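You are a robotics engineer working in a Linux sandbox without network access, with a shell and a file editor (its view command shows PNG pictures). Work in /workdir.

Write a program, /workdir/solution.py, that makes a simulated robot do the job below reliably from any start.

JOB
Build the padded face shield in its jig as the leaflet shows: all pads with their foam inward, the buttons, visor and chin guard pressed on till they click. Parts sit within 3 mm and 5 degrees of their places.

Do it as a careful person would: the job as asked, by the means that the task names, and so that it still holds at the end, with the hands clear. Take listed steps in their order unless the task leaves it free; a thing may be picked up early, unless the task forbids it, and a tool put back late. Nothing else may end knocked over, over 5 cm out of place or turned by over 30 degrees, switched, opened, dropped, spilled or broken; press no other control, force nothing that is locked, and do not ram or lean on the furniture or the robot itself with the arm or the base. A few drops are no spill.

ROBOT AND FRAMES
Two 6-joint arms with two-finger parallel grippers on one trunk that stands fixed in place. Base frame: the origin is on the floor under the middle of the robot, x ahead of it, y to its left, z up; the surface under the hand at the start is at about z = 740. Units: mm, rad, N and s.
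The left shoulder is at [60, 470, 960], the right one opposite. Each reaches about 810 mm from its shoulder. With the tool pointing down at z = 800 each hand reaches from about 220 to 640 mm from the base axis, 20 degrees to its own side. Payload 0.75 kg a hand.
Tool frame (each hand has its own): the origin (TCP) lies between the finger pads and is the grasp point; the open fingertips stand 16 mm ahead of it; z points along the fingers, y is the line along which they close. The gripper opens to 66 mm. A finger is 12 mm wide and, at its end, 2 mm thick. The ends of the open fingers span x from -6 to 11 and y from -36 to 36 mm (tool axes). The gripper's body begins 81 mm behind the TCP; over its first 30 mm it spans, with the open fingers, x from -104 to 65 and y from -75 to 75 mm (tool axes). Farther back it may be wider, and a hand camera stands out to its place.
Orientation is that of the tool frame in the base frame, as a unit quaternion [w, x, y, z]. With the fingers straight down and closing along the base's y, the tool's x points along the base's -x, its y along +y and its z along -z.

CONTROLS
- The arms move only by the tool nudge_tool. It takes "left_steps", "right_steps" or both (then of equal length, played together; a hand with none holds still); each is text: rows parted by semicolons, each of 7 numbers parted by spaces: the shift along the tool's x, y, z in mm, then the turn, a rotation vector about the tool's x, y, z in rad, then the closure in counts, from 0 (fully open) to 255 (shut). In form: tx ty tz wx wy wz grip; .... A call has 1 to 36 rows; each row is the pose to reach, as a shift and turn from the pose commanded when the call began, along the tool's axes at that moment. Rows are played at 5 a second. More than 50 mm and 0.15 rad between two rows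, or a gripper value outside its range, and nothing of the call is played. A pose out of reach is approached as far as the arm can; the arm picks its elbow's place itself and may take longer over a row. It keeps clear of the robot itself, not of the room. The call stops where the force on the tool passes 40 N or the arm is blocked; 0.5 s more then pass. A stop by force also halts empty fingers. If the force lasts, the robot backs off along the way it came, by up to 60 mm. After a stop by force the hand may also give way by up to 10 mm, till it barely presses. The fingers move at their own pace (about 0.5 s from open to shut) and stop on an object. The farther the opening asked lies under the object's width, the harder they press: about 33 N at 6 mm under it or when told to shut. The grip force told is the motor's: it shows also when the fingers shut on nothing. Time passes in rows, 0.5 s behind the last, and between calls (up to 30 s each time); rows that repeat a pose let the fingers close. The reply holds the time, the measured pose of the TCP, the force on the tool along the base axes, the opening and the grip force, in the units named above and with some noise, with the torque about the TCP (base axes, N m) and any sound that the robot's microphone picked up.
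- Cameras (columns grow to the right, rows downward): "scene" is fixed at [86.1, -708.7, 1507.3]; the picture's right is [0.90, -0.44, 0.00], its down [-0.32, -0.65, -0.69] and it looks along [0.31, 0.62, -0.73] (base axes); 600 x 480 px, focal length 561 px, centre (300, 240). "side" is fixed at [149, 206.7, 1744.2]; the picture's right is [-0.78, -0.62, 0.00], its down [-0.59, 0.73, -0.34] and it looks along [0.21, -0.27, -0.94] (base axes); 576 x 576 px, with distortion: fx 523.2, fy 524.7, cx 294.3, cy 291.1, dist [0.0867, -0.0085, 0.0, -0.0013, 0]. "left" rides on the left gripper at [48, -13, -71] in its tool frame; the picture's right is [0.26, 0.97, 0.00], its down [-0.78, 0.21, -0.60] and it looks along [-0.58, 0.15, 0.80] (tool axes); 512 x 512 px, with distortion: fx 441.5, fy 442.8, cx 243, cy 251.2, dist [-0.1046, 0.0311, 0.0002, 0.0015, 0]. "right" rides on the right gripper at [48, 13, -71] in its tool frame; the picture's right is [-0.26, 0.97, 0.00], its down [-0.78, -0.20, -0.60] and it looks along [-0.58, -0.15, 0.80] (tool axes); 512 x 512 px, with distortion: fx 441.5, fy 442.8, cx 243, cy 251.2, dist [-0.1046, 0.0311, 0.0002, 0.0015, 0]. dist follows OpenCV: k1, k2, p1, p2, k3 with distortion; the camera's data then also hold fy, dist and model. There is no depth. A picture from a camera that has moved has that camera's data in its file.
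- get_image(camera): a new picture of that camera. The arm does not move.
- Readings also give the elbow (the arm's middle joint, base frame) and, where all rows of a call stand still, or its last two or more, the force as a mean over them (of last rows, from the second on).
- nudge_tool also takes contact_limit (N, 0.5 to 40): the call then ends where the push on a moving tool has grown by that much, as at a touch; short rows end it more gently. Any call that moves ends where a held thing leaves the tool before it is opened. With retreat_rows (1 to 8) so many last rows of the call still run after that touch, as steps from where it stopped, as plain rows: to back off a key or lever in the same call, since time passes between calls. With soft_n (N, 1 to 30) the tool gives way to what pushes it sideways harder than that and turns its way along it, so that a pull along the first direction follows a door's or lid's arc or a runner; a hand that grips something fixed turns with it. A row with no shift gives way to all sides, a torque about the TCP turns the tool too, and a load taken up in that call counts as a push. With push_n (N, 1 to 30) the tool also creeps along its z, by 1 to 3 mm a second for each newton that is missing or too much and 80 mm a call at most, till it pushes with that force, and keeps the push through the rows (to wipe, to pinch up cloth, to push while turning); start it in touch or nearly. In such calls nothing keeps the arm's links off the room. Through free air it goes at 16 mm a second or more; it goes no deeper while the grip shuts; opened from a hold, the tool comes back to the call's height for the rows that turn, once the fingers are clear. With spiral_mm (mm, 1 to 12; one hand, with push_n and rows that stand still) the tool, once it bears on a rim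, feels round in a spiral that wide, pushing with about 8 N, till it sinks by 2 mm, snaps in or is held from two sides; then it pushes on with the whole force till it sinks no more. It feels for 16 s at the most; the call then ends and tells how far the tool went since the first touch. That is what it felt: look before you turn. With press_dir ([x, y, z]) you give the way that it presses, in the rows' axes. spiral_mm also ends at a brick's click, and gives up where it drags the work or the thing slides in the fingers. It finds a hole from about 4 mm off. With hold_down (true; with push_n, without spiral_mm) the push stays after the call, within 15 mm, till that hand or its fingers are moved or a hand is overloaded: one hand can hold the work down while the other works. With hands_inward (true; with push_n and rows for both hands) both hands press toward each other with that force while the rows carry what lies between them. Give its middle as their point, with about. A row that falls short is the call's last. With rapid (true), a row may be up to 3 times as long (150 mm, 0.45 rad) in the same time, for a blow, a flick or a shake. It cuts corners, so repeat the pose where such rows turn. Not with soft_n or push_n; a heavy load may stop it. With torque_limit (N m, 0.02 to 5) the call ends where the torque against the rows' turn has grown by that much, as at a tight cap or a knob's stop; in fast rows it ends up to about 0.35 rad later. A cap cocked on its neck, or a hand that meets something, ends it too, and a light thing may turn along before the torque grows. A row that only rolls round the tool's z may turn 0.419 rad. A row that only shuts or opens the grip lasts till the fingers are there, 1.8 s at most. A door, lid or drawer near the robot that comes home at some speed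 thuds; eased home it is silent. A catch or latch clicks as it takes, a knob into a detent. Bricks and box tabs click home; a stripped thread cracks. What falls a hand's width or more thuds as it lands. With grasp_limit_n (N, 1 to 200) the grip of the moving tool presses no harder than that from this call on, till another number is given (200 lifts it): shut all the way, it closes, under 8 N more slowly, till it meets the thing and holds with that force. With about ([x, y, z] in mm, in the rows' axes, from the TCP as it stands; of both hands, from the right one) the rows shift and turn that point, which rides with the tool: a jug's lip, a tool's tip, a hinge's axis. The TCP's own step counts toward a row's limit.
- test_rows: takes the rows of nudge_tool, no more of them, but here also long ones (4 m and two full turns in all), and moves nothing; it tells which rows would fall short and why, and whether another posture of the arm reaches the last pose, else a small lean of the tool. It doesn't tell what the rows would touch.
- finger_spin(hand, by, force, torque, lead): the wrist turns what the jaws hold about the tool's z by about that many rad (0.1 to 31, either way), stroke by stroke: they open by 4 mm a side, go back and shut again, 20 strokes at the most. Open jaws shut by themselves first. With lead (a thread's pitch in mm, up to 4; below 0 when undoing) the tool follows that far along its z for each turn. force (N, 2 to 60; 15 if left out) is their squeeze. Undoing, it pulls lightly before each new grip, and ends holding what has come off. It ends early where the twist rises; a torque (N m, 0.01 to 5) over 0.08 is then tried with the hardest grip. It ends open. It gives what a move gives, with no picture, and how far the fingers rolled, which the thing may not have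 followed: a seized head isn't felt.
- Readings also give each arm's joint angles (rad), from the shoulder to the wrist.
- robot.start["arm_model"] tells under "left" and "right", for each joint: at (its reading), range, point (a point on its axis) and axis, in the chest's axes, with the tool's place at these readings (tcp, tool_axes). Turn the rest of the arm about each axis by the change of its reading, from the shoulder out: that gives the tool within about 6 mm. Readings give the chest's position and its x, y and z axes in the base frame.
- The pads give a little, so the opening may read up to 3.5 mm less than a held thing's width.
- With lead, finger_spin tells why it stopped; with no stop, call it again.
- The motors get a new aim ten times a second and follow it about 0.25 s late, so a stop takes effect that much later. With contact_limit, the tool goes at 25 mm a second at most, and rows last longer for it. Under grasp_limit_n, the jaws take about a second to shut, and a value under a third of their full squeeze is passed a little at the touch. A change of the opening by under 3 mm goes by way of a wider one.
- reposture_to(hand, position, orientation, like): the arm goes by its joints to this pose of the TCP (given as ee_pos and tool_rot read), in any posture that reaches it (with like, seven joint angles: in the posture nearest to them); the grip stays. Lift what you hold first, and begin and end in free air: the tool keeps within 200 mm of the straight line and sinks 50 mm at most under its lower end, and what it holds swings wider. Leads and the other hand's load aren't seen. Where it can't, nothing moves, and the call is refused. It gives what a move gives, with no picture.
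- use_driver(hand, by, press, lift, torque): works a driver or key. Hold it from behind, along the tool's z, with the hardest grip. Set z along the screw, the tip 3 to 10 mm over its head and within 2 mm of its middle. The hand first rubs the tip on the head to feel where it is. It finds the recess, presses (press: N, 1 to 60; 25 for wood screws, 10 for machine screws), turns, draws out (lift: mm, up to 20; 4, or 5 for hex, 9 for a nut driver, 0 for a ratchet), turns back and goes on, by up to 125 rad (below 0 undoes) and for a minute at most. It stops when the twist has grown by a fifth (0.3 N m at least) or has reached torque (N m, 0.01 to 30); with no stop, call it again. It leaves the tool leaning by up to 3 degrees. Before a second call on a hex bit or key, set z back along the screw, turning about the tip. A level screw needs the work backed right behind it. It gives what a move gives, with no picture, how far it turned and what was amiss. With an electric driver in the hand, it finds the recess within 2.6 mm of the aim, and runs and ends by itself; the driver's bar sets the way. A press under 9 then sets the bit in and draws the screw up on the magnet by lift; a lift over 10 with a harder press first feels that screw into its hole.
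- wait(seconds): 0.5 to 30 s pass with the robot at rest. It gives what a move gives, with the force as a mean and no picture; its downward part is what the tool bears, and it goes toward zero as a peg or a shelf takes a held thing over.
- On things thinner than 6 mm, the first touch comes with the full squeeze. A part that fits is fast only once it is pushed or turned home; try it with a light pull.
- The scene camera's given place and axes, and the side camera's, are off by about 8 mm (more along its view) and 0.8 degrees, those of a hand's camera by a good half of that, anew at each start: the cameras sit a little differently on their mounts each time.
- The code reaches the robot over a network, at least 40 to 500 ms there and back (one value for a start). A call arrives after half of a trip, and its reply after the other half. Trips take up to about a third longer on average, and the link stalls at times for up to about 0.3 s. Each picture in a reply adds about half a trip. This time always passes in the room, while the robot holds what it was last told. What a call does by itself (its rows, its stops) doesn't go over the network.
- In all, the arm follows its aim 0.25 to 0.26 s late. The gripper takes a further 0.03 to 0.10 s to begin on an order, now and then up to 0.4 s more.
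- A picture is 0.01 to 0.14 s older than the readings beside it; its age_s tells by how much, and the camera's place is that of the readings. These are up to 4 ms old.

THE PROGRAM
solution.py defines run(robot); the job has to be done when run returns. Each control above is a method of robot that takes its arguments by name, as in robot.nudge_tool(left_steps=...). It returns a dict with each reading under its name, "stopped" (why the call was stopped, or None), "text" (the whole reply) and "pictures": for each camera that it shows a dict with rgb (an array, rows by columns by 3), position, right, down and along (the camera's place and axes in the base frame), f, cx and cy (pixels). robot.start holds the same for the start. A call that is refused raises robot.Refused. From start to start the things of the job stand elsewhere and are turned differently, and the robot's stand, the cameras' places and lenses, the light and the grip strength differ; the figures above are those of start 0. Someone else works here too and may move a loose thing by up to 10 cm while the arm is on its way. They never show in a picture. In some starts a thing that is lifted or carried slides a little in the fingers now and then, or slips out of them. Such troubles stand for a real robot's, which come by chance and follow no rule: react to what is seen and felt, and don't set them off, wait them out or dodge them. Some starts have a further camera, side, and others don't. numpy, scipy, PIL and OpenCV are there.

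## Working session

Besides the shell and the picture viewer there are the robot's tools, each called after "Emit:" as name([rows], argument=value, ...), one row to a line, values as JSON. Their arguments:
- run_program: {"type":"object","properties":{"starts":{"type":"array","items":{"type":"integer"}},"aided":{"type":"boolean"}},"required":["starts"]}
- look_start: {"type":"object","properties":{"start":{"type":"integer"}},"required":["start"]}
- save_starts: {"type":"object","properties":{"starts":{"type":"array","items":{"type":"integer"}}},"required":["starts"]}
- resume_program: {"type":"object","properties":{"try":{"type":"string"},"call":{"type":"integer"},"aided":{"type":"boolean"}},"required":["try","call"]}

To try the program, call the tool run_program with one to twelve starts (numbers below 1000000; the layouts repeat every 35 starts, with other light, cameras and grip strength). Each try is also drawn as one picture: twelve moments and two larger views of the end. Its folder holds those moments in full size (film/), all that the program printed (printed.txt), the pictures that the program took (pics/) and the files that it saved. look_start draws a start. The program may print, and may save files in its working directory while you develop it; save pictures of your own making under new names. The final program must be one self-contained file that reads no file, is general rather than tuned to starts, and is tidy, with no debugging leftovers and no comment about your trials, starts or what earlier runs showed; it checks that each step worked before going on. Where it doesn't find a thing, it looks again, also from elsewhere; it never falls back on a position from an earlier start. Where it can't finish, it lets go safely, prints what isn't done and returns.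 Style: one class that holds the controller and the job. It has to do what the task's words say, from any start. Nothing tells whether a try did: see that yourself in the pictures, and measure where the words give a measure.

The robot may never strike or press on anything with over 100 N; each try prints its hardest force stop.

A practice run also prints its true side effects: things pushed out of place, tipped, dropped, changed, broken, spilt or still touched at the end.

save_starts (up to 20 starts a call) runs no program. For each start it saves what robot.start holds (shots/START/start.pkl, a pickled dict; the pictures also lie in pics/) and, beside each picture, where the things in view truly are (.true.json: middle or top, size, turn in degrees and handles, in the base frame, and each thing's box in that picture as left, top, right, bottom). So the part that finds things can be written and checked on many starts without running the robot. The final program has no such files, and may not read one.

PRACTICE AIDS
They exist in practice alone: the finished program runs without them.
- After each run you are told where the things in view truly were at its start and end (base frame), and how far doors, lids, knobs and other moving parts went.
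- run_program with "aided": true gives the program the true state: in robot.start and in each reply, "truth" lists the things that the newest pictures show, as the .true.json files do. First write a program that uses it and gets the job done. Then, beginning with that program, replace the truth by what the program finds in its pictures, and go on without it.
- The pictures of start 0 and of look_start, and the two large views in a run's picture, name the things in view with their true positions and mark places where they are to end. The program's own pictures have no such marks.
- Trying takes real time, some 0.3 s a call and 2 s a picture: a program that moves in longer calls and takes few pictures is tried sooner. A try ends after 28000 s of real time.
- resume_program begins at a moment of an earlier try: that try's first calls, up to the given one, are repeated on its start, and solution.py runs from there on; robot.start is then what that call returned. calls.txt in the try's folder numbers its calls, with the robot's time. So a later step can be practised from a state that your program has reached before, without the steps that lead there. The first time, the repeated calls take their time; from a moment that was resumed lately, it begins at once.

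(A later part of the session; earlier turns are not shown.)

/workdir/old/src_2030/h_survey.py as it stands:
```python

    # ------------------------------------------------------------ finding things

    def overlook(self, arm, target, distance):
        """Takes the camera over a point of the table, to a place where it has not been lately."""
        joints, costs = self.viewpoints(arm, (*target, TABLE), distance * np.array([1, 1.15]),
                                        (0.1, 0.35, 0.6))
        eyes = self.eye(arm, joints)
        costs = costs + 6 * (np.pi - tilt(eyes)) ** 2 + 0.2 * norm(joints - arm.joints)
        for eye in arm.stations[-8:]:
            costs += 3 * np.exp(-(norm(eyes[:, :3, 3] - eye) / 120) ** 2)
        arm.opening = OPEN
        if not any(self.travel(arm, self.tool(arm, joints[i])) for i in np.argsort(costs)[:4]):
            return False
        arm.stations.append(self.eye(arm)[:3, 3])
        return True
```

```bash
cd /workdir && cat src/g_class.py
```

```text
# ---------------------------------------------------------------- the controller and the job

ON_TABLE = (0.15, 0.002)          # how far a resting part may be off in height and in tilt
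MODEL_ERROR = np.diag(np.repeat((0.12, 0.0012), 3) ** 2)
JOLT = np.array([0.5, 0.1, 0.5, 0.005, 0.03, 0.005])  # how far a part may shift in the fingers
SLIDE = np.array([4, 0.5, 4, 0.03, 0.2, 0.03])        # and how far it may slide there
SUBSETS = np.array(list(itertools.product((False, True), repeat=6)))
RELEASES = np.array([6.0, 8.0, 10.0])                 # by which the fingers may open to let go
APPROACH = np.array([0, 35, 70])[:, None, None]     # heights at which a grip is checked
PLATE_GRID = grid(np.linspace(-120, 120, 13), np.linspace(-120, 120, 13), [0]).reshape(-1, 3)
QUARTERS = np.array([(330, -200), (330, -470), (620, -470), (620, -200), (330, 280), (620, 280)])
RASTER = grid((450, 300, 600), np.arange(-500, 401, 150)).reshape(-1, 2)
LOW_THINGS = TABLE + 12           # the level that a hand on its way takes for the ground
AWKWARD = 12                      # the cost of a carry above which a stopover is considered
HOPELESS = 100                    # the cost of what cannot be done
MOST_STOPOVERS = 4                # for one part
MOST_SETBACKS = 8                 # in one step
ASIDE = shift((0, 0, 0, 0, 1.2, 0, -1.2), (0, 0, 1.2, -1.2, 0, 0, 0), 0)   # tries at a gate
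UPWARD = shift(0, 0, 1) - np.eye(4)


def require(condition, trouble):
    """Ends a step that has not worked."""
    if not condition:
        raise RuntimeError(trouble)


def raised(place, height):
    return place + np.multiply.outer(height, UPWARD)


def planar(distance, angle):
    """The spread of a resting part that may be off by this distance and angle."""
    return np.array([distance, distance, ON_TABLE[0], ON_TABLE[1], ON_TABLE[1], angle])


def sideways_doubt(keys, spread):
    """How far a part's keys may be off across its own z, as a standard deviation."""
    slopes = np.array([adjoint(pose(-np.array(key)))[:2] for key in keys])
    return np.sqrt(np.linalg.eigvalsh(slopes @ spread @ slopes.transpose(0, 2, 1)).max())


def read_tool(reply, hand):
    axes = Rotation.from_quat(np.roll(reply[f"{hand}_tool_rot"], -1)).as_matrix()
    return pose(reply[f"{hand}_ee_pos"], axes)


def read_eye(picture):
    u, _, v = np.linalg.svd(np.transpose([picture[axis] for axis in ("right", "down", "along")]))
    return pose(picture["position"], u @ v)


class ShieldBuilder:
    """Finds the parts, and fits them one after the other as the leaflet shows."""

    def __init__(self, robot):
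        self.robot, self.kinds = robot, part_kinds()
        self.state, self.spread = np.zeros(0), np.zeros((0, 0))
        self.things, self.leads, self.seats = [], {}, leaflet_steps()
        self.snaps, self.setbacks, self.chance = 0, 0, np.random.default_rng(0)
        self.tops, self.clutter = MAP[..., -1, 2], np.zeros((0, 3))
        self.arms = [self.new_arm("left", -1), self.new_arm("right", 1)]

    # ------------------------------------------------------------ what is known

    def new_slot(self, spread):
        """Makes room in the filter for entries with these standard deviations."""
        slot = slice(len(self.state), len(self.state) + len(spread))
        self.state = np.pad(self.state, (0, len(spread)))
        self.spread = np.pad(self.spread, (0, len(spread)))
        self.spread[slot, slot] = np.diag(np.square(spread))
        return slot

    def new_arm(self, name, side):
        start = self.robot.start
        tool = read_tool(start, name)
        joints = backward(side, tool)
        return Record(name=name, side=side, slot=self.new_slot(ARM_SPREAD), joints=joints,
                      camera=inverse(tool) @ read_eye(start["pictures"][name]),
                      view=read_view(start["pictures"][name]), aim=joints - droop(joints),
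                      aim_known=False, opening=OPEN, gap=start[f"{name}_finger_gap"], load=None,
                      least_gap=0, mounted=False, stations=[])

    def new_thing(self, name, place, spread):
        thing = Record(slot=self.new_slot(spread), name=name, kind=self.kinds[name], place=place,
                       solid=self.kinds[name].solid, holder=None, base=None, fitted=False,
                       stopovers=0)
        self.things.append(thing)
        return thing

    def forget(self, thing):
        self.leads[thing.name] = self.middle(thing)
        self.anchor(thing, thing.place)
        self.things.remove(thing)

    def named(self, name):
        return [thing for thing in self.things if thing.name == name]

    def links(self, arm, joints=None, state=None):
        """The true poses of the forearm and of the tool at these joint readings."""
        joints = arm.joints if joints is None else joints
        errors = (self.state if state is None else state)[..., arm.slot]
        forearm, tool = forward(arm.side, joints + joint_errors(errors, joints))
        base = pose(shoulder(arm.side)) @ twist(errors[..., BASE]) @ pose(-shoulder(arm.side))
        return base @ forearm, base @ tool @ twist(errors[..., FLANGE] + errors[..., DRIFT])

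    def tool(self, arm, joints=None, state=None):
        return self.links(arm, joints, state)[1]

    def eye(self, arm, joints=None, state=None):
        errors = (self.state if state is None else state)[..., arm.slot]
        return self.tool(arm, joints, state) @ arm.camera @ twist(errors[..., MOUNT])

    def postures(self, arm, tools):
        """The joint readings that put the tool truly at these poses, and their strain."""
        errors = self.state[arm.slot]
        base = pose(shoulder(arm.side)) @ twist(errors[BASE]) @ pose(-shoulder(arm.side))
        bare = inverse(base) @ tools @ inverse(twist(errors[FLANGE] + errors[DRIFT]))
        true = backward(arm.side, bare)
        joints = true - joint_errors(errors, true - joint_errors(errors, true))
        return joints, strain(arm.side, bare, joints)

    def where(self, thing, state=None):
        own = thing.place @ twist((self.state if state is None else state)[..., thing.slot])
        if thing.holder:
            return self.tool(thing.holder, state=state) @ own
        return self.where(thing.base, state) @ own if thing.base else own

    def middle(self, thing):
        """The point of the table under a thing's middle."""
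        return carry(self.where(thing), thing.solid.middles).mean(0)[:2]

    def anchor(self, thing, place, holder=None, base=None):
        """Forgets what was known of a thing's pose, and puts it in a hand, on a base or by itself."""
        thing.place, thing.holder, thing.base = place, holder, base
        self.state[thing.slot] = self.spread[thing.slot] = self.spread[:, thing.slot] = 0
        for arm in self.arms:
            if arm is holder or arm.load is thing:
                arm.load = thing if arm is holder else None

    def loosen(self, thing, spread, about=np.eye(4)):
        """Allows for a move of the thing, along and about the axes of a pose in its own frame."""
        moves = adjoint(about) * spread
        self.spread[thing.slot, thing.slot] += moves @ moves.T

    def linearised(self, function):
        """A pose that is a function of the filter's state, and its twist for each entry of that."""
        nudge, size = 1e-5, len(self.state)
        poses = function(self.state + nudge * np.eye(size + 1, size, -1))
        return poses[0], untwist(inverse(poses[0]) @ poses[1:]).T / nudge

    def note_tool(self, arm, tool):
        """Takes in a reading of the tool's pose. What was learnt of its drift fades as it moves."""
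        joints = backward(arm.side, tool)
        kept = np.exp(-norm(joints - arm.joints) / 0.5)
        drift = np.arange(len(self.state))[arm.slot][DRIFT]
        self.state[drift] *= kept
        self.spread[drift] *= kept
        self.spread[:, drift] *= kept
        self.spread[drift, drift] += (1 - kept ** 2) * DRIFT_SPREAD ** 2
        arm.joints = joints

    def note(self, reply):
        for arm in self.arms:
            self.note_tool(arm, read_tool(reply, arm.name))
            arm.gap = reply[f"{arm.name}_finger_gap"]
        self.snaps += "snap" in reply["text"]
        return reply

    # ------------------------------------------------------------ looking

    def bodies(self, arm, without=None, joints=None):
        """All that this hand's camera may see, as solids with their poses in its frame."""
        other = self.other(arm)
        forearm, tool = self.links(other)
        bodies = [(fingers_solid(round(arm.gap * 2) / 2), self.tool(arm, joints)),
                  (fingers_solid(round(other.gap * 2) / 2), tool), (HAND_SOLID, tool),
                  (FOREARM_SOLID, forearm)]
        bodies += [(thing.solid, self.where(thing)) for thing in self.things if thing is not without]
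        to_eye = inverse(self.eye(arm, joints))
        return [(body, to_eye @ place) for body, place in bodies]

    def measure(self, arm, body, world_pose, others, tries=1, search=None, share=0.0):
        """Fits a body whose pose is a function of the filter's state, and learns from a good fit."""
        seen, slopes = self.linearised(lambda state: inverse(self.eye(arm, state=state))
                                       @ world_pose(state))
        shared = self.spread @ slopes.T
        search = slopes @ shared if search is None else search
        found = best_fit(arm.view, body, seen, search, others, tries)
        if found:
            found.good = found.good and found.share > share
        if found and found.good:
            soften = np.linalg.inv(np.eye(6) + found.told @ MODEL_ERROR)
            told, pull = soften @ found.told, soften @ found.pull
            gain = shared @ np.linalg.inv(np.eye(6) + told @ slopes @ shared)
            self.state += gain @ pull
            self.spread -= gain @ told @ shared.T
            self.spread = (self.spread + self.spread.T) / 2
        return found

    def track(self, arm, thing, **how):
        """Whether the hand's newest picture shows the thing; None if it cannot tell."""
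        found = self.measure(arm, thing.solid, lambda state: self.where(thing, state),
                             self.bodies(arm, without=thing), **how)
        return found and found.good

    def snap(self, arm):
        picture = self.robot.get_image(camera=arm.name)["pictures"][arm.name]
        self.note_tool(arm, read_eye(picture) @ inverse(arm.camera))
        arm.view = read_view(picture)

    def look(self, arm, *wanted):
        """Takes a picture, and tracks these things and the landmarks in it. Tells which were seen."""
        self.snap(arm)
        seen = [self.track(arm, thing) for thing in wanted]
        for thing in self.things:
            if thing not in wanted and not thing.holder and (thing.kind.landmark or not thing.base):
                self.track(arm, thing)
        return seen

    def refind(self, arm, thing, spread, about=np.eye(4)):
        """Searches the picture for a thing that may have moved. What was known holds if that fails."""
        before = self.spread.copy()
        self.loosen(thing, spread, about)
        found = self.track(arm, thing, tries=16, share=0.75)
        self.spread = self.spread if found else before
        return found

    def find_mount(self, arm):
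        """Learns from the open fingers how the camera sits on the hand."""
        found = self.measure(arm, fingers_solid(OPEN), lambda state: self.tool(arm, state=state), [],
                             tries=24, share=0.85)
        arm.mounted = bool(found and found.good)

    def viewpoints(self, arm, target, distances, slants):
        """Clear postures in which the camera looks at a point, and how awkward each is."""
        way, slant, roll, far = grid(np.arange(12) * np.pi / 6, slants, np.arange(12) * np.pi / 6,
                                     distances).reshape(-1, 4).T
        tools = (pose(target) @ turn(2, way) @ turn(1, np.pi - slant) @ turn(2, roll)
                 @ shift(0, 0, -far) @ inverse(arm.camera @ turn(0, 0.1)))
        joints, costs = self.postures(arm, tools)
        joints, costs = joints[costs < 3], costs[costs < 3]
        clear = self.path_room(arm, joints, self.obstacles(arm)) > 24 if len(joints) else []
        return joints[clear], costs[clear]

    def relation(self, thing, base):
        """A part's pose on a base, and its covariance."""
        relative, slopes = self.linearised(lambda state: inverse(self.where(base, state))
                                           @ self.where(thing, state))
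        return relative, slopes @ self.spread @ slopes.T

    def watch(self, arm, thing, base):
        """Takes the camera to where it tells most about how a part lies over its base."""
        relative, spread = self.relation(thing, base)
        known = np.linalg.inv(spread + MODEL_ERROR)

        def doubt_after(joints):
            spread = 0
            for body, to_part in ((thing, np.eye(6)), (base, adjoint(inverse(relative)))):
                place = inverse(self.eye(arm, joints)) @ self.where(body)
                slopes = outline(arm.view, body.solid, place, self.bodies(arm, body, joints)).slopes
                told = slopes.T @ slopes * (len(slopes) > 20) + np.diag(np.repeat((1e-3, 9), 3))
                spread += to_part @ (np.linalg.inv(told) + MODEL_ERROR) @ to_part.T
            return sideways_doubt(thing.kind.keys, np.linalg.inv(known + np.linalg.inv(spread)))

        target = carry(self.where(thing), thing.kind.keys).mean(0)
        distances = 0.25 * norm(thing.solid.hull.corners).max() + np.array([155, 195, 240, 295])
        joints, costs = self.viewpoints(arm, target, distances, (0.4, 0.75, 1.05, 1.3))
        costs[norm(self.eye(arm, joints)[:, :3, 3] - self.eye(arm)[:3, 3]) < 60] += 30
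        some = self.chance.permutation(len(costs))[:36]
        best = sorted(some, key=lambda i: doubt_after(joints[i]) * (20 + costs[i]))[:4]
        return any(self.travel(arm, self.tool(arm, joints[i])) for i in best)

    # ------------------------------------------------------------ moving

    def play(self, arm, aims, pace=1.0):
        """Leads the arm's aim through these joint angles."""
        path = [arm.aim]
        for aim in np.clip(aims, -JOINT_LIMITS, JOINT_LIMITS):
            tools = forward(arm.side, np.linspace(path[-1], aim, 21))[1]
            steps = 20 * untwist(inverse(tools[:-1]) @ tools[1:])
            rows = max(norm(steps[:, :3]).max() / 44, norm(steps[:, 3:]).max() / 0.13) / pace
            path += list(np.linspace(path[-1], aim, int(rows) + 2)[1:])
        closure = round(np.interp(arm.opening, *CLOSURES))
        for first in range(0, len(path) - 1, 18):
            tools = forward(arm.side, np.array(path[first:first + 19]))[1]
            rows = ";".join(" ".join(f"{value:.5f}" for value in row) + f" {closure}"
                            for row in untwist(inverse(tools[0]) @ tools[1:]))
            reply = self.note(self.robot.nudge_tool(**{f"{arm.name}_steps": rows}))
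            arm.aim = path[first:first + 19][-1]
            if reply["stopped"] or "out of reach" in reply["text"]:
                arm.aim, arm.aim_known = arm.joints, False
                raise RuntimeError(f"the {arm.name} arm was stopped: {reply['stopped'] or 'out of reach'}")
        require(not self.has_dropped(arm), f"the {arm.name} hand has lost its part")

    def has_dropped(self, arm):
        return arm.load and arm.gap < arm.least_gap

    def reset_aim(self, arm):
        """Gives the arm an absolute pose, so that its aim is known again. Needs free air."""
        tool = forward(arm.side, arm.aim)[1]
        self.note(self.robot.reposture_to(
            hand=arm.name, position=tool[:3, 3].tolist(), like=np.insert(arm.aim, 2, 0).tolist(),
            orientation=np.roll(Rotation.from_matrix(tool[:3, :3]).as_quat(), 1).tolist()))
        arm.aim_known = True

    def fingers(self, arm, opening):
        arm.opening = opening
        self.play(arm, [aim_for(arm.joints, 0)] * 3)

    def step(self, arm, change, push=0.0):
        """Turns the joints by this much, and pushes down with this force."""
        aim = aim_for(arm.joints, change) + give(arm.side, arm.joints, (0, 0, -push))
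        self.play(arm, [aim], pace=0.4)

    def correction(self, arm, goal, keys):
        """The turns of the joints that bring the keys (points of the tool) nearest to the goal.

        A joint that is moved lands a little off, so only those are moved that are worth it.
        Gives the turns, and the size of the error that there is now.
        """
        joints = self.postures(arm, goal)[0]
        tools = self.tool(arm, np.vstack([joints + 1e-4 * np.eye(6), arm.joints]))
        errors = (carry(tools, keys) - carry(goal, keys)) * (1, 1, 0.25) / np.sqrt(len(keys))
        errors = np.c_[errors.reshape(7, -1), 20 * untwist(inverse(goal) @ tools)[:, 3:]]
        slopes, off = errors[:6].T / 1e-4, arm.joints - joints
        changes = -(np.linalg.pinv(slopes * SUBSETS[:, None], 1e-6) @ (slopes @ off)) * SUBSETS
        scatter = SUBSETS * (0.0005 + 0.12 * stiction(joints)) * norm(slopes.T)
        costs = (norm((off + changes) @ slopes.T) ** 2 + norm(scatter) ** 2
                 + (10 * norm(changes + off * SUBSETS)) ** 2)
        return changes[np.argmin(costs)], norm(errors[6])

    def settle(self, arm, goal, keys, tolerance=0.45, rounds=8):
        """Brings the tool to the goal in free air. Gives the error that is left."""
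        for done in range(rounds + 1):
            change, error = self.correction(arm, goal, keys)
            if error < tolerance or not change.any() or done == rounds:
                return error
            self.step(arm, change * (0.8 if error < 1.5 else 1))

    # ------------------------------------------------------------ keeping clear

    def other(self, arm):
        return self.arms[arm is self.arms[0]]

    def obstacles(self, arm, without=None, arms=True):
        """Points on everything that this arm must not touch."""
        forearm, tool = self.links(self.other(arm))
        clouds = [carry(self.where(thing), thing.solid.cloud) for thing in self.things
                  if thing.holder is not arm and thing is not without]
        if not self.named("visor"):
            clouds.append(ROOF)
        if arms:
            clouds += [carry(tool, HAND_CLOUD), carry(forearm, FOREARM_CLOUD)]
        return np.vstack([self.clutter, *clouds])

    def room(self, arm, joints, opening, cloud):
        """For each posture, the free room round the fingers and round the rest of the arm."""
        forearm, tool = self.links(arm, joints)
        fingers = [distance_to(shape, tool, cloud) for shape in finger_shapes(round(opening))]
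        as_read = carry(forward(arm.side, joints)[1], HAND_CLOUD)[..., ::2]
        bulk = [distance_to(FOREARM_SHAPE, forearm, cloud), (as_read - SHELF).max(2).min(1) + 6]
        for shape in HAND_SHAPES:
            bulk += [distance_to(shape, tool, cloud),
                     carry(tool, shape.corners)[..., 2].min(1) - TABLE - PLATE / 2]
        return np.min(fingers, 0), np.min(bulk, 0)

    def path_room(self, arm, joints, cloud):
        """The free room round the arm and its load at each posture."""
        tool = self.tool(arm, joints)
        rooms = [*self.room(arm, joints, arm.gap, cloud), carry(tool, [(3, 0, 16)])[:, 0, 2] - LOW_THINGS]
        if arm.load:
            places = tool @ inverse(self.tool(arm)) @ self.where(arm.load)
            hull = arm.load.solid.hull
            rooms += [distance_to(hull, places, cloud),
                      carry(places, hull.corners)[..., 2].min(1) - LOW_THINGS]
        return np.min(rooms, 0)

    def travel(self, arm, goal):
        """Takes the tool to a pose, rising on the way as far as is needed to stay clear."""
        cloud, here, end = self.obstacles(arm), self.tool(arm), self.postures(arm, goal)[0]
        wanted = min(20, *self.path_room(arm, np.array([arm.joints, end]), cloud) - 1)
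        lowest, routes = min(here[2, 3], goal[2, 3]), []
        for level in lowest + np.array([0, 30, 60, 100, 150, 200, 260, 330]):
            tops = [raised(p, max(level - p[2, 3], 0)) for p in (here, goal)]
            stops = [arm.joints, *self.postures(arm, np.array(tops))[0], end]
            path = np.vstack([np.linspace(a, b, int(abs(b - a).max() / 0.04) + 2)
                              for a, b in itertools.pairwise(stops)])
            routes.append((self.path_room(arm, path, cloud).min(), stops))
            if routes[-1][0] >= wanted:
                break
        room, stops = max(routes, key=lambda route: route[0])
        if room < min(wanted, 4):
            return False
        aims = [aim_for(a, b - a) for a, b in itertools.pairwise(stops) if abs(b - a).max() > 0.003]
        if aims:
            self.play(arm, aims, pace=0.7 if arm.load else 1.0)
        return True
```

```bash
cd /workdir && cat src/h_plan.py src/h_survey.py
```

```text
    # ------------------------------------------------------------ choosing hand and grip

    def grip_costs(self, arm, thing, place, taking):
        """How awkward it is to take or leave a part at this place, with each of its grips.

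        Gives the costs, infinite for what cannot be done, and the tool's poses in the part's frame.
        """
        grips = thing.kind.grips
        cloud = self.obstacles(arm, without=thing, arms=False)
        cloud = np.vstack([cloud, carry(place, thing.solid.cloud)])
        openings = grips.opening if taking else grips.width + RELEASES[0] - 1
        joints, costs = self.postures(arm, raised(place @ grips.tools, APPROACH))
        costs = costs.max(0)
        for opening in np.unique(openings):
            some = np.isfinite(costs) & (openings == opening)
            if some.any():
                rooms = self.room(arm, joints[:, some].reshape(-1, 6), opening, cloud)
                fingers, bulk = (room.reshape(len(APPROACH), -1).min(0) for room in rooms)
                costs[some] += np.where((fingers > 0.5) & (bulk > 4),
                                        2 / (fingers + 1e-9) + (12 / (bulk + 1e-9)) ** 2, np.inf)
        return costs.min(0) + grips.cost / 2, grips.tools[costs.argmin(0), np.arange(len(openings))]

    def effort(self, thing, place, taking):
        """The cost of the best hand and grip at this place; high but finite where there is none."""
        return min(HOPELESS, *(self.grip_costs(arm, thing, place, taking)[0].min() for arm in self.arms))

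    def plan(self, thing, start, end):
        """The best way to carry a part from one pose to another in one grip."""
        plans = []
        for arm in self.arms:
            taking, held = self.grip_costs(arm, thing, start, True)
            leaving, left = self.grip_costs(arm, thing, end, False)
            best = np.argmin(taking + leaving + self.setbacks * self.chance.random(len(taking)))
            plans.append(Record(cost=(taking + leaving)[best], arm=arm, held=held[best],
                                width=thing.kind.grips.width[best],
                                opening=thing.kind.grips.opening[best],
                                spin=left[best] @ inverse(held[best])))
        return min(plans, key=lambda plan: plan.cost)

    def destination(self, name, seat=None):
        """Where a part of this name, or the one in this seat, is to lie in the end."""
        if name == "jig":
            return self.where(self.named("jig")[0])
        seat = seat or next(seat for seat in self.seats if seat.name == name)
        return self.destination(seat.base) @ seat.place

    def best_cant(self, thing, seat):
        """The least cant with which a hand can put the part in its seat at ease."""
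        return min(seat.cants, key=lambda cant: 15 * tilt(cant) + self.effort(
            thing, self.destination(seat.name, seat) @ cant, False))

    @contextlib.contextmanager
    def supposing(self, thing, place):
        """Plans are made meanwhile as if a loose thing stood at this place."""
        kept, thing.place = thing.place, place @ inverse(twist(self.state[thing.slot]))
        yield
        thing.place = kept

    def free_places(self, thing):
        """Poses on the bare table where a part may be set down, and how far other things are."""
        cells, bare = MAP[:, :, 0], np.pad(self.tops[1:-1, 1:-1] == TABLE, 1)
        spots = cells[::2, ::2][bare[::2, ::2] & (cells[::2, ::2, 0] < 660)]
        places = flat(*spots.T[..., None], np.arange(12) * np.pi / 6).reshape(-1, 4, 4)
        places = places @ pose(-thing.solid.middles.mean(0) * (1, 1, 0))
        others = [carry(self.where(other), other.solid.cloud) for other in self.things
                  if other is not thing] + [carry(self.destination("jig"), PLATE_GRID)]
        points = carry(places, thinned(thing.solid.cloud * (1, 1, 0), 15))[..., :2]
        edge, gap = (cKDTree(thinned(cloud[:, :2], 5)).query(points)[0].min(1)
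                     for cloud in (cells[~bare], np.vstack(others)))
        free = (edge > 29) & (gap > 29)
        return places[free], gap[free]

    def stopover(self, thing, end, penalty=None):
        """The best place to set a part down and take it anew on its way, and what that costs."""
        start, grips, (places, gaps) = self.where(thing), thing.kind.grips, self.free_places(thing)
        totals = (0.002 * norm(places[:, None, :3, 3] - [start[:3, 3], end[:3, 3]]).sum(1)
                  + (20 if penalty else 2) * np.maximum(1 - gaps / 200, 0) ** 2)
        for place, taking in ((start, True), (end, False)):
            legs = []
            for arm in self.arms:
                costs = self.grip_costs(arm, thing, place, taking)[0]
                some = np.argsort(costs)[:10]
                tools = places[:, None, None] @ grips.tools[::2, some]
                legs.append((self.postures(arm, tools)[1] + costs[some] + grips.cost[some] / 2).min((1, 2)))
            totals = totals + np.min(legs, 0)
        options = []
        for _ in range(40):
            if len(options) < 6 and np.isfinite(totals).any():
                place = places[np.argmin(totals)]
                totals[norm((places - place)[:, :2, ::3] * (80, 1)).max(1) < 50] = np.inf
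                cost = self.plan(thing, start, place).cost + self.plan(thing, place, end).cost
                if np.isfinite(cost):
                    options.append((cost + (penalty(place) if penalty else 0), place))
        return min(options, key=lambda option: option[0], default=(np.inf, None))

    def clearing(self, thing, seat):
        """A move that has to come before this step, as a part and its new place, or None.

        The visor is tall. On the table it may bar the way to a part or a seat, and on the frame
        it may bar the way to the chin guard.
        """
        visor, guards = self.named("visor")[0], self.named("chin guard")
        if visor.base or thing is visor and not guards:
            return None
        wanted, seated = guards[0] if thing is visor else thing, self.destination("visor")

        def effort(visor_place, place=self.where(wanted)):
            with self.supposing(visor, visor_place):
                return self.effort(wanted, place, True) + (
                    0 if thing is visor else self.effort(thing, self.over(seat), False))

        bearable = effort(shift(0, 0, 0)) + AWKWARD / 2
        if thing is visor and effort(seated) < bearable:
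            return None
        if effort(self.where(visor)) > bearable:
            mover, place = visor, self.stopover(visor, seated, effort)[1]
        elif thing is visor:
            mover, place = wanted, self.stopover(wanted, self.destination(wanted.name),
                                                 lambda place: effort(seated, place))[1]
        else:
            return None
        return (mover, place) if place is not None and mover.stopovers < MOST_STOPOVERS else None

    # ------------------------------------------------------------ finding things

    def coverage(self, arm, thing):
        """How much of a thing should be in sight, and how much of that shows its paint."""
        paint, chart = PAINTS.index(thing.kind.paint), read_chart(arm.view, self.bodies(arm))
        own = draw([(thing.solid, inverse(self.eye(arm)) @ self.where(thing))]) == paint
        sight = own & chart.clear & (chart.expected == paint)
        return sight.sum() / max(own.sum(), 1), chart.shows[paint][sight].sum() / max(sight.sum(), 1)

    def has_gone(self, arm, thing):
        """Whether the picture shows that a thing which could not be tracked is not at its place."""
        sight, painted = self.coverage(arm, thing)
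        if sight < 0.3 or painted > 0.7:
            return False
        return not self.refind(arm, thing, planar(3, 0.05)) and painted < 0.5

    def add(self, arm, name, place, unseen):
        """Takes in a thing that was sighted, in the stead of an unseen one that it must be."""
        reach = 45 if len(self.named(name)) < self.kinds[name].count else np.inf
        gaps = [(norm((self.where(thing) - place)[:3, 3]), index)
                for index, thing in enumerate(unseen) if thing.name == name]
        if gaps and min(gaps)[0] < reach:
            self.forget(unseen.pop(min(gaps)[1]))
        if len(self.named(name)) < self.kinds[name].count:
            thing = self.new_thing(name, flat(*place[:2, 3], TABLE, heading(place)), planar(100, 0.5))
            if not self.track(arm, thing, search=SEARCH):
                self.forget(thing)

    def scan(self, arm):
        """Takes a picture, forgets what has gone, finds what is new, and maps the free table."""
        things = sorted(self.things, key=lambda thing: -thing.kind.area)
        unseen = []
        for thing, seen in zip(things, self.look(arm, *things)):
            if not (seen or thing.fitted or thing.holder or thing.name == "jig"):
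                if seen is False and self.has_gone(arm, thing):
                    self.forget(thing)
                else:
                    unseen.append(thing)
        for name, kind in self.kinds.items():
            if len(self.named(name)) < kind.count or name in (thing.name for thing in unseen):
                bodies = self.bodies(arm)
                for place, sure in sightings(arm.view, read_chart(arm.view, bodies), kind,
                                             self.eye(arm), bodies):
                    if sure:
                        self.add(arm, name, place, unseen)
                    else:
                        self.leads[name] = carry(place, kind.solid.middles).mean(0)[:2]
            if not self.named("jig"):
                return
        cells = np.clip(chart_cells(carry(inverse(self.eye(arm)), MAP)), 0, SIDE - 1)
        free = read_chart(arm.view, self.bodies(arm)).free[cells[..., 0], cells[..., 1]]
        self.tops = np.minimum(self.tops, np.where(free, MAP[..., 2], np.inf).min(2))
        self.clutter = clutter_points(self.tops)

    def overlook(self, arm, target, distance):
        """Scans the table round a point, from a place where the camera has not been lately."""
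        self.park(self.other(arm))
        joints, costs = self.viewpoints(arm, (*target, TABLE), distance * np.array([1, 1.15, 1.35]),
                                        (0.1, 0.35, 0.6))
        eyes = self.eye(arm, joints)
        costs = (costs + 6 * (np.pi - tilt(eyes)) ** 2 + 0.2 * norm(joints - arm.joints)
                 + 0.01 * norm(eyes[:, :3, 3] - (*target, TABLE)))
        for eye in arm.stations[-8:]:
            costs += 3 * np.exp(-(norm(eyes[:, :3, 3] - eye) / 120) ** 2)
        arm.opening = OPEN
        if any(self.travel(arm, self.tool(arm, joints[i])) for i in np.argsort(costs)[:4]):
            arm.stations.append(self.eye(arm)[:3, 3])
            self.scan(arm)
            if not arm.mounted:
                self.find_mount(arm)

    def nearer_arm(self, target):
        return self.arms[int(target[1] < 0)]

    def missing(self):
        return [name for name, kind in self.kinds.items() if len(self.named(name)) < kind.count]

    def search(self, names):
        """Follows its leads, and looks the table over, till all things of these names are found."""
        near = next((self.leads[name] for name in names if name in self.leads), RASTER.mean(0))
        spots = list(RASTER[np.argsort(norm(RASTER - near))])
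        for view in itertools.count():
            wanted = [name for name in self.missing() if name in names]
            if not (wanted and spots):
                return
            leads = [name for name in wanted if name in self.leads]
            target = self.leads.pop(leads[0]) if leads and view % 4 < 3 else spots.pop(0)
            self.overlook(self.nearer_arm(target), target, 360)

    def survey(self):
        """Finds the jig, learns on it how both arms are off, and finds the parts."""
        self.search(["jig"])
        require(self.named("jig"), "the jig is not found")
        middle = self.middle(self.named("jig")[0])
        for arm, spots in zip(self.arms, (QUARTERS[4:], QUARTERS[:4])):
            for target, distance in [(middle, 380), (middle, 280)] + [(spot, 380) for spot in spots]:
                self.overlook(arm, target, distance)
        self.search(self.kinds)
```

```bash
cd /workdir && cat src/i_hand.py src/j_job.py src/z_run.py; cat tools/dev.py tools/x11.py
```

```text
    # ------------------------------------------------------------ taking and putting

    def go(self, arm, goal):
        require(self.travel(arm, goal), f"the {arm.name} arm has no free way")

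    def park(self, arm):
        goal = flat(300, -450 * arm.side, 1050) @ turn(1, np.pi)
        if norm((self.tool(arm) - goal)[:3, 3]) > 50:
            arm.opening = OPEN
            self.go(arm, goal)

    def rise(self, arm, height):
        self.step(arm, self.postures(arm, raised(self.tool(arm), height))[0] - arm.joints)
        if not arm.aim_known:
            self.reset_aim(arm)

    def pick(self, thing, plan):
        arm, held = plan.arm, plan.held
        self.park(self.other(arm))
        arm.opening = plan.opening
        self.go(arm, raised(self.where(thing) @ held, 40))
        for heights in ((), (20, 8, 0), (0,)):
            for height in heights:
                self.settle(arm, raised(self.where(thing) @ held, height), FINGERTIPS[None, :3, 3],
                            tolerance=1.0, rounds=3 if height else 2)
            self.loosen(thing, planar(1, 0.02) / (1 + 2 * len(heights)))
            require(self.look(arm, thing) != [False] or not self.has_gone(arm, thing),
                    f"the {thing.name} is not where it was")
            off = untwist(inverse(held) @ inverse(self.where(thing)) @ self.tool(arm))
            if abs(off[:3]).max() < 2.5:
                break
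        self.fingers(arm, SHUT)
        arm.least_gap = plan.width / 2 - 1
        if not arm.least_gap < arm.gap < plan.width + 2:
            self.fingers(arm, plan.opening)
            raise RuntimeError(f"the fingers have missed the {thing.name}")
        self.anchor(thing, inverse(held @ twist(off * (1, 0, 1, 0, 1, 0))), holder=arm)
        self.loosen(thing, (0.7, 0.7, 0.7, 0.02, 0.04, 0.02), held @ FINGERTIPS)

    def lift(self, thing):
        self.rise(thing.holder, 30)
        self.look(thing.holder, thing)

    def hold(self, thing):
        """The tool's pose in the frame of the part that it holds."""
        return inverse(self.where(thing)) @ self.tool(thing.holder)

    def carrying(self, thing, place):
        """The goal and the keys for the tool that bring the part in its fingers to a place."""
        hold = self.hold(thing)
        return place @ hold, carry(inverse(hold), thing.kind.keys)

    def bring(self, thing, place):
        goal = self.carrying(thing, place)[0]
        require(np.isfinite(self.postures(thing.holder, goal)[1]), f"the {thing.name} is held amiss")
        self.go(thing.holder, goal)
        self.loosen(thing, JOLT, self.hold(thing) @ FINGERTIPS)

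    def over(self, seat, height=0):
        return raised(self.where(seat.on) @ seat.place @ seat.spin, height)

    def offsets(self, thing, place):
        """How far the part's keys lie from where they would with the part at this place."""
        return carry(self.where(thing), thing.kind.keys) - carry(place, thing.kind.keys)

    def height(self, thing, place):
        return self.offsets(thing, place)[:, 2].mean()

    def lower(self, thing, place, floor, most):
        """Lowers the part to this height over a place. Where it sticks, it pushes harder and harder.

        Ends at a snap, or where the most force does not help.
        """
        arm, push, snaps = thing.holder, 0, self.snaps
        while push <= most and self.snaps == snaps and (before := self.height(thing, place)) > floor:
            goal = raised(place, max(before - 3.5, floor - 1.5))
            self.step(arm, self.correction(arm, *self.carrying(thing, goal))[0], push)
            sunk = before - self.height(thing, place)
            push = 0 if sunk > 2.5 else push + 3 * (sunk < 1)

    def see_load(self, arm, thing, *others):
        """Looks at a held part, and searches the picture for it if it has slid in the fingers."""
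        seen = self.look(arm, *others, thing)
        if seen[-1] is False:
            seen[-1] = self.refind(arm, thing, SLIDE, self.hold(thing) @ FINGERTIPS)
        return all(seen)

    def let_go(self, thing, base=None):
        arm = thing.holder
        self.step(arm, np.zeros(6), 1.5)
        place = self.where(thing)
        self.anchor(thing, inverse(self.where(base)) @ place if base
                    else flat(*place[:2, 3], TABLE, heading(place)), base=base)
        self.loosen(thing, (1, 1, 2, 0.02, 0.02, 0.02) if base else planar(2, 0.04))
        cloud = self.obstacles(arm, arms=False)
        self.fingers(arm, max(arm.gap + RELEASES, key=lambda opening: (
            self.room(arm, arm.joints[None], opening, cloud)[0][0] + 0.2 * opening)))
        self.rise(arm, 35)

    def set_down(self, thing, place):
        arm = thing.holder
        self.bring(thing, raised(place, 35))
        self.see_load(arm, thing)
        self.settle(arm, *self.carrying(thing, raised(place, 12)), 1.0, 3)
        self.lower(thing, place, -3, 3)
        self.let_go(thing)

    def line_up(self, thing, seat):
        """Holds the part over its seat, and looks till it is known well enough how it lies there."""
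        arm, hover = thing.holder, seat.gate + seat.hover
        watcher = self.other(arm)
        self.bring(thing, self.over(seat, hover))
        self.loosen(seat.on, planar(0.5, 0.005) / 2)
        sure = self.see_load(arm, thing, seat.on)
        for views in range(5):
            if abs(self.offsets(thing, self.over(seat, hover))).max() > 6:
                self.bring(thing, self.over(seat, hover))
            watched = self.watch(watcher, thing, seat.on) and self.see_load(watcher, thing, seat.on)
            sure = sure or watched
            doubt = sideways_doubt(thing.kind.keys, self.relation(thing, seat.on)[1])
            if (watched and doubt < seat.doubt * (1 + views / 4)
                    and abs(self.offsets(thing, self.over(seat, hover))).max() < 10):
                return
        require(sure and doubt < 3 * seat.doubt, f"the {thing.name} cannot be lined up")

    def is_in(self, thing, seat):
        """Whether the part has passed the gate of its seat."""
        offsets = self.offsets(thing, self.over(seat))
        return abs(offsets[:, :2]).max() < 6 and -8 < offsets[:, 2].mean() < seat.gate - 3

    def enter(self, thing, seat):
        """Takes the part through the gate. Where it sticks, it looks again, then tries beside."""
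        arm, snaps = thing.holder, self.snaps
        for attempt, aside in enumerate(ASIDE):
            if attempt in (0, 1, 5):
                self.line_up(thing, seat)
            self.settle(arm, *self.carrying(thing, self.over(seat, seat.gate + 3.5) @ aside), 0.8, 3)
            self.look(arm, seat.on, thing)
            self.look(self.other(arm), seat.on, thing)
            self.settle(arm, *self.carrying(thing, self.over(seat, seat.gate + 2) @ aside), rounds=5)
            self.lower(thing, self.over(seat) @ aside, seat.gate - 4, 3)
            if self.snaps > snaps or self.is_in(thing, seat):
                return
            self.rise(arm, 4)
        raise RuntimeError(f"the {thing.name} does not go in")

    def press(self, thing, seat):
        """Pushes a part that has passed the gate all the way home."""
        self.lower(thing, self.over(seat), -4 if seat.snap else -1, seat.snap or 3)
        for along in (seat.rub, -seat.rub, 0) if seat.rub else ():
            goal = self.over(seat, self.height(thing, self.over(seat)) - 2) @ shift(along, 0, 0)
            self.step(thing.holder, self.correction(thing.holder, *self.carrying(thing, goal))[0], 3)

    def put(self, thing, seat):
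        """Fits the held part and lets go of it. Tells whether it snapped on."""
        arm, snaps = thing.holder, self.snaps
        try:
            if not self.is_in(thing, seat):
                self.lift(thing)
                self.enter(thing, seat)
            if self.snaps == snaps:
                self.press(thing, seat)
        except RuntimeError:
            if self.snaps == snaps and (self.has_dropped(arm) or not self.is_in(thing, seat)):
                raise
        self.let_go(thing, seat.on)
        return self.snaps > snaps

    # ------------------------------------------------------------ the job

    def sits(self, thing, seat):
        """Whether the part is known to lie in its seat."""
        sideways, up = np.hsplit(self.offsets(thing, self.where(seat.on) @ seat.place), [2])
        return norm(sideways).max() < 2.5 and abs(up).max() < seat.play

    def verify(self, arm, thing, seat):
        """Looks at a part that this hand has just let go of. Tells whether it lies in its seat."""
        seen = 0
        for view, watcher in enumerate((arm, self.other(arm), arm, arm, self.other(arm))):
            if view < 2 or self.watch(watcher, thing, seat.on):
                seen += bool(self.look(watcher, seat.on, thing)[1]
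                             or self.refind(watcher, thing, (3, 3, 3, 0.1, 0.1, 0.1)))
            if view and seen > 1 and self.sits(thing, seat):
                return True
        if not seen:
            self.forget(thing)
        return False

    def choose(self, seat):
        """The part that is to go into this seat, freshly seen."""
        self.search([seat.name, "visor"] + ["chin guard"] * (seat.name == "visor"))
        loose = [thing for thing in self.named(seat.name) if not thing.fitted]
        require(loose, f"no {seat.name} is found")
        thing = min(loose, key=lambda thing: (
            not thing.base, len(loose) > 1 and self.plan(thing, self.where(thing), self.over(seat)).cost))
        self.overlook(self.nearer_arm(self.middle(thing)), self.middle(thing), 300)
        require(thing in self.things and self.named("visor"), "things are not where they were")
        return thing

    def shift_aside(self, thing, place):
        plan = self.plan(thing, self.where(thing), place)
        self.pick(thing, plan)
        self.lift(thing)
        thing.stopovers += 1
        self.set_down(thing, place @ plan.spin)

    def fill(self, seat):
        """Fits a part into this seat, or brings the job a stage nearer to that."""
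        seat.on, seat.spin = self.named(seat.base)[0], np.eye(4)
        thing = self.choose(seat)
        seat.spin = self.best_cant(thing, seat)
        if move := self.clearing(thing, seat):
            return self.shift_aside(*move)
        plan = self.plan(thing, self.where(thing), self.over(seat))
        if plan.cost > AWKWARD and thing.stopovers < MOST_STOPOVERS:
            cost, place = self.stopover(thing, self.over(seat))
            if cost < plan.cost:
                return self.shift_aside(thing, place)
        require(np.isfinite(plan.cost), f"the {seat.name} cannot be reached")
        seat.spin = seat.spin @ plan.spin
        self.pick(thing, plan)
        if self.put(thing, seat):
            self.look(self.other(plan.arm), seat.on, thing)
        else:
            require(self.verify(plan.arm, thing, seat) and not seat.snap, f"the {seat.name} is not home")
        seat.part, thing.fitted, self.setbacks = thing, True, 0

    def lay_aside(self, thing):
        """Sets a held part down on the nearest free place that the hand can reach."""
        arm, places = thing.holder, self.free_places(thing)[0]
        joints, costs = self.postures(arm, raised(places @ self.hold(thing), APPROACH[:, 0]))
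        costs = costs.max(0) + 0.01 * norm((places - self.where(thing))[:, :3, 3])
        some = np.argsort(costs)[:200]
        rooms = self.room(arm, joints[0, some], arm.gap + RELEASES[1], self.obstacles(arm, arms=False))
        some = some[np.isfinite(costs[some]) & (np.min(rooms, 0) > 10)]
        require(len(some), f"there is no place for the {thing.name}")
        self.set_down(thing, places[some[0]])

    def recover(self):
        """Takes both hands up and empties them."""
        for arm in self.arms:
            if self.has_dropped(arm):
                self.forget(arm.load)
            level = self.tool(arm)[2, 3]
            self.rise(arm, np.clip((TABLE + 70 if self.named("visor") else TABLE + 220) - level, 20, 220))
        for arm in self.arms:
            if arm.load:
                self.park(self.other(arm))
                self.lay_aside(arm.load)

    def open_seat(self):
        return next((seat for seat in self.seats if not seat.part), None)

    def build(self):
        for arm in self.arms:
            self.find_mount(arm)
            self.reset_aim(arm)
        surveyed = False
        while self.open_seat() and self.setbacks < MOST_SETBACKS:
            try:
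                if self.setbacks:
                    self.recover()
                if not surveyed:
                    self.survey()
                    surveyed = True
                self.fill(self.open_seat())
            except (RuntimeError, self.robot.Refused) as trouble:
                print(f"Setback: {trouble}.")
                self.setbacks += 1
        self.recover()
        for arm in self.arms:
            self.park(arm)
        undone = [seat.name for seat in self.seats if not seat.part]
        print(f"Not fitted: {', '.join(undone)}." if undone else "The face shield is built.")


def run(robot):
    ShieldBuilder(robot).build()
import pickle,time
np.set_printoptions(linewidth=220,suppress=True,precision=2)
NAMES={'shield frame':('frame',90,(-14.45,0)),'back strap':('strap',90,(16,0)),'strap button':('button',0,(0,0)),'wide pad':('wide pad',180,(0,-5)),'temple pad':('temple pad',180,(0,-5)),'shield visor':('visor',90,(31.7,0)),'chin guard':('chin guard',90,(11.5,0))}
def from_truth(t):
    n,a,(x,y)=NAMES[t['name']]; c=t['centre']
    return n,flat(c[0],c[1],c[2]-t['size'][2]/2,np.radians(t['yaw']+a))@shift(x,y,0)
def show(P): 
    return '(%.1f %.1f %.1f | %.1f %.1f yaw %.1f)'%(*P[:3,3],*np.degrees([np.arcsin(P[2,1]),-np.arcsin(P[2,0]),heading(P)]))
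LAST=[0,0]; fit0=fit
def fit(view,body,expected,spread,others,*a):
    LAST[:]=expected,spread; return fit0(view,body,expected,spread,others,*a)
class Tap:
    """robot wrapper that logs"""
    def __init__(s,r): s.r=r; s.start=r.start; s.Refused=r.Refused; s.log=[]; s.n=0; s.truth={}
    def __getattr__(s,k):
        f=getattr(s.r,k)
        def g(**kw):
            o=f(**kw); s.n+=1; s.last=o
            s.log.append((k,kw,{a:b for a,b in o.items() if a!='pictures'}))
            extra=[l for l in o['text'].split('\n') if not l.startswith(('left','right','time_s','chest','stops so far'))]
            if k!='get_image' and (o['stopped'] or extra): print('   #%d'%s.n,k,o['stopped'],extra)
            return o
        return g
class Dev(ShieldBuilder):
    verbose=1
    def __init__(s,robot):
        s.steps=[]; s.np=0; s.marks=[]; s.pics=[]; s.fits=[]; tap=Tap(robot)
        if len(robot.start.get('pictures',{}))<3:
            rows=';'.join(['0 0 -30 0 0 0 %d'%150]+['0 0 -60 0 0 0 0']*3)
            st=dict(robot.nudge_tool(left_steps=rows,right_steps=rows)); st=dict(robot.wait(seconds=1)); st['pictures']={}; T={}
            for h in ('left','right','scene'):
                r=robot.get_image(camera=h); st['pictures'][h]=r['pictures'][h]; T.update({(t['name'],tuple(t['centre'])):t for t in r.get('truth',[])})
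            st['truth']=list(T.values()); tap.start=st; s.np=3; s.pics=[None]*3
        super().__init__(tap)
    def seed(s,jig):
        s.jig=s.new_thing('jig',jig,planar(4,0.01)); s.seats=leaflet_steps()
        for t in s.robot.start['truth']:
            if t['name'] in NAMES:
                n,P=from_truth(t); s.new_thing(n,P,planar(2,0.03))
        for seat in s.seats:
            seat.done=False
            if not s.named(seat.base): continue
            seat.on=s.named(seat.base)[0]
            for t in s.named(seat.name):
                if norm(t.place[:3,3]-(s.where(seat.on)@seat.place)[:3,3])<12 and not t.base:
                    s.anchor(t,seat.place,base=seat.on); s.loosen(t,planar(0.7,0.01)); t.fitted=seat.done=True
        for t in s.things:
            if not t.base: t.place[2,3]=TABLE
        print('seeded',[(t.name,t.fitted) for t in s.things])
    def say(s,*a): print('   #%d'%s.robot.n,*a)
    def status(s,tag,thing,seat=None):
        seat=seat or s.open_seat()
        if not (seat and hasattr(seat,'on') and thing in s.things): return
        a=thing.holder; sp=s.relation(thing,seat.on)[1]
        F=[o for k,kw,o in s.robot.log[-4:] if k!='get_image']
        print('      %-8s #%d'%(tag,s.robot.n),show(inverse(s.over(seat))@s.where(thing)),'doubt %.2f sdz %.1f'%(sideways_doubt(thing.kind.keys,sp),sp[2,2]**.5),*(('F',np.array(F[-1][a.name+'_contact_force']),'gap',a.gap) if a and F else ()))
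    def pick(s,thing,plan):
        seat=s.open_seat(); lean=np.degrees(np.pi-tilt(plan.held))
        s.say('=====',thing.name,plan.arm.name,'cost %.1f'%plan.cost,'w',plan.width,'lean %.0f'%lean,'cant %.0f'%np.degrees(tilt(seat.spin)),s.middle(thing).round())
        P=s.where(thing); super().pick(thing,plan)
        s.say('picked',untwist(inverse(plan.held)@s.hold(thing))[:3].round(1),'gap',plan.arm.gap)
    def stopover(s,thing,end,*a):
        c,p=super().stopover(thing,end,*a); s.say('stopover %.1f'%c,thing.name,p is not None and p[:2,3].round()); return c,p
    def line_up(s,thing,seat):
        s.status('lineup',thing)
        try: super().line_up(thing,seat)
        finally: s.status('hover',thing)
    def lower(s,thing,place,floor,most):
        s.status('gate',thing); super().lower(thing,place,floor,most)
        if floor>0 and not s.is_in(thing,s.open_seat()): s.status('stuck',thing)
    def let_go(s,thing,base=None):
        if base: s.status('pressed',thing)
        super().let_go(thing,base)
    def verify(s,arm,thing,seat):
        n=s.np; ok=super().verify(arm,thing,seat); s.status('end%d'%(s.np-n),thing); return ok
    def refind(s,arm,thing,*a):
        P=s.where(thing); f=super().refind(arm,thing,*a); s.say('refind',thing.name,arm.name,f,show(inverse(P)@s.where(thing)) if f else ''); return f
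    def forget(s,t): s.say('forget',t.name,s.middle(t)); super().forget(t)
    def new_thing(s,name,place,spread): s.say('new',name,show(place)); return super().new_thing(name,place,spread)
    def snap(s,arm):
        s.flush(); super().snap(arm); s.np+=1
        s.cur=arm.view; s.marks=[]; s.curname='o%03d_%s'%(s.np,arm.name[0])
        s.pics.append(dict(hand=arm.name,joints=[a.joints for a in s.arms],gaps=[a.gap for a in s.arms],n=s.robot.n))
        if s.verbose: print(' pic',s.curname,'#%d'%s.robot.n,show(s.tool(arm)),'gap',arm.gap)
    cur=None
    def flush(s):
        if s.cur is None: return
        im=cv2.resize((255*(s.cur.rgb/255)**0.75).astype(np.uint8)[...,::-1],None,fx=2,fy=2,interpolation=cv2.INTER_CUBIC)
        for f in s.marks:
            for u in pixels(s.cur,f.line.xy): cv2.circle(im,tuple(((u+0.5)*2-0.5).round().astype(int).tolist()),1,(255,0,255) if f.good else (255,255,0),-1)
        cv2.imwrite(s.curname+'.jpg',im[::-1,::-1],[cv2.IMWRITE_JPEG_QUALITY,88]); s.cur=None
    def measure(s,arm,body,wp,others,*a,**kw):
        nm=lambda body:next((k for k,v in s.kinds.items() if v.solid is body),None) or ('hand' if body is HAND_SOLID else 'forearm' if body is FOREARM_SOLID else ('fingers',round(2*min(abs(body.pieces[0][:,1])),1)))
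        f=super().measure(arm,body,wp,others,*a,**kw); name=nm(body)
        if f:
            s.fits.append(dict(pic=s.np,name=name,expected=LAST[0],spread=LAST[1],others=[(nm(b),p) for b,p in others],after=inverse(s.eye(arm))@wp(s.state),eye=s.eye(arm),twist=f.twist,good=f.good,share=f.share,count=f.count,surprise=f.surprise))
            s.marks.append(f)
            if s.verbose: print('    ',name,'ok ' if f.good else 'BAD','share %.2f n %d surprise %.1f'%(f.share,f.count,f.surprise),f.twist[:3].round(1),np.degrees(f.twist[3:]).round(1))
        return f
    def step(s,arm,change,push=0.0):
        q=arm.joints; a0=arm.aim; o=super().step(arm,change,push)
        if arm.load and s.verbose: s.status('push %d'%push,arm.load)
        s.steps.append((arm.name,q,change,arm.aim,arm.joints,push,a0,s.robot.n))
        return o
    def settle(s,arm,goal,keys,*a,**kw):
        n=s.robot.n; e=super().settle(arm,goal,keys,*a,**kw)
        if s.verbose: print('   settle %d calls, left %.2f'%(s.robot.n-n,e),(carry(s.tool(arm),keys)-carry(goal,keys)).mean(0))
        return e
    def save(s):
        s.flush(); pickle.dump(dict(start={k:v for k,v in s.robot.start.items() if k!='pictures'},log=s.robot.log,steps=s.steps,pics=s.pics,fits=s.fits,state=s.state),open('log.pkl','wb'))
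    def view_pose(s,arm,target,dist,yaw,pitch):
        T=turn(2,yaw)@turn(1,np.pi+pitch); C=T@arm.camera
        T[:3,3]=np.array(target)-C[:3,3]-C[:3,2]*dist; return T
import sys,traceback
def run(robot):
    out=sys.stdout; sys.stdout=open('trace.txt','w',buffering=1); t0=time.process_time(); b=None
    try:
        b=Dev(robot); b.verbose=1; b.build()
    except Exception: traceback.print_exc(file=sys.stdout)
    finally:
        sys.stdout.close(); sys.stdout=out
        if b: b.save()
    L=open('trace.txt').read().split('\n')
    print('calls',b.robot.n,'pics',b.np,'cpu %.0f'%(time.process_time()-t0),'setbacks',sum(l.startswith('Setback') for l in L),'stuck',sum(' stuck ' in l for l in L),L[-2][:150])
```

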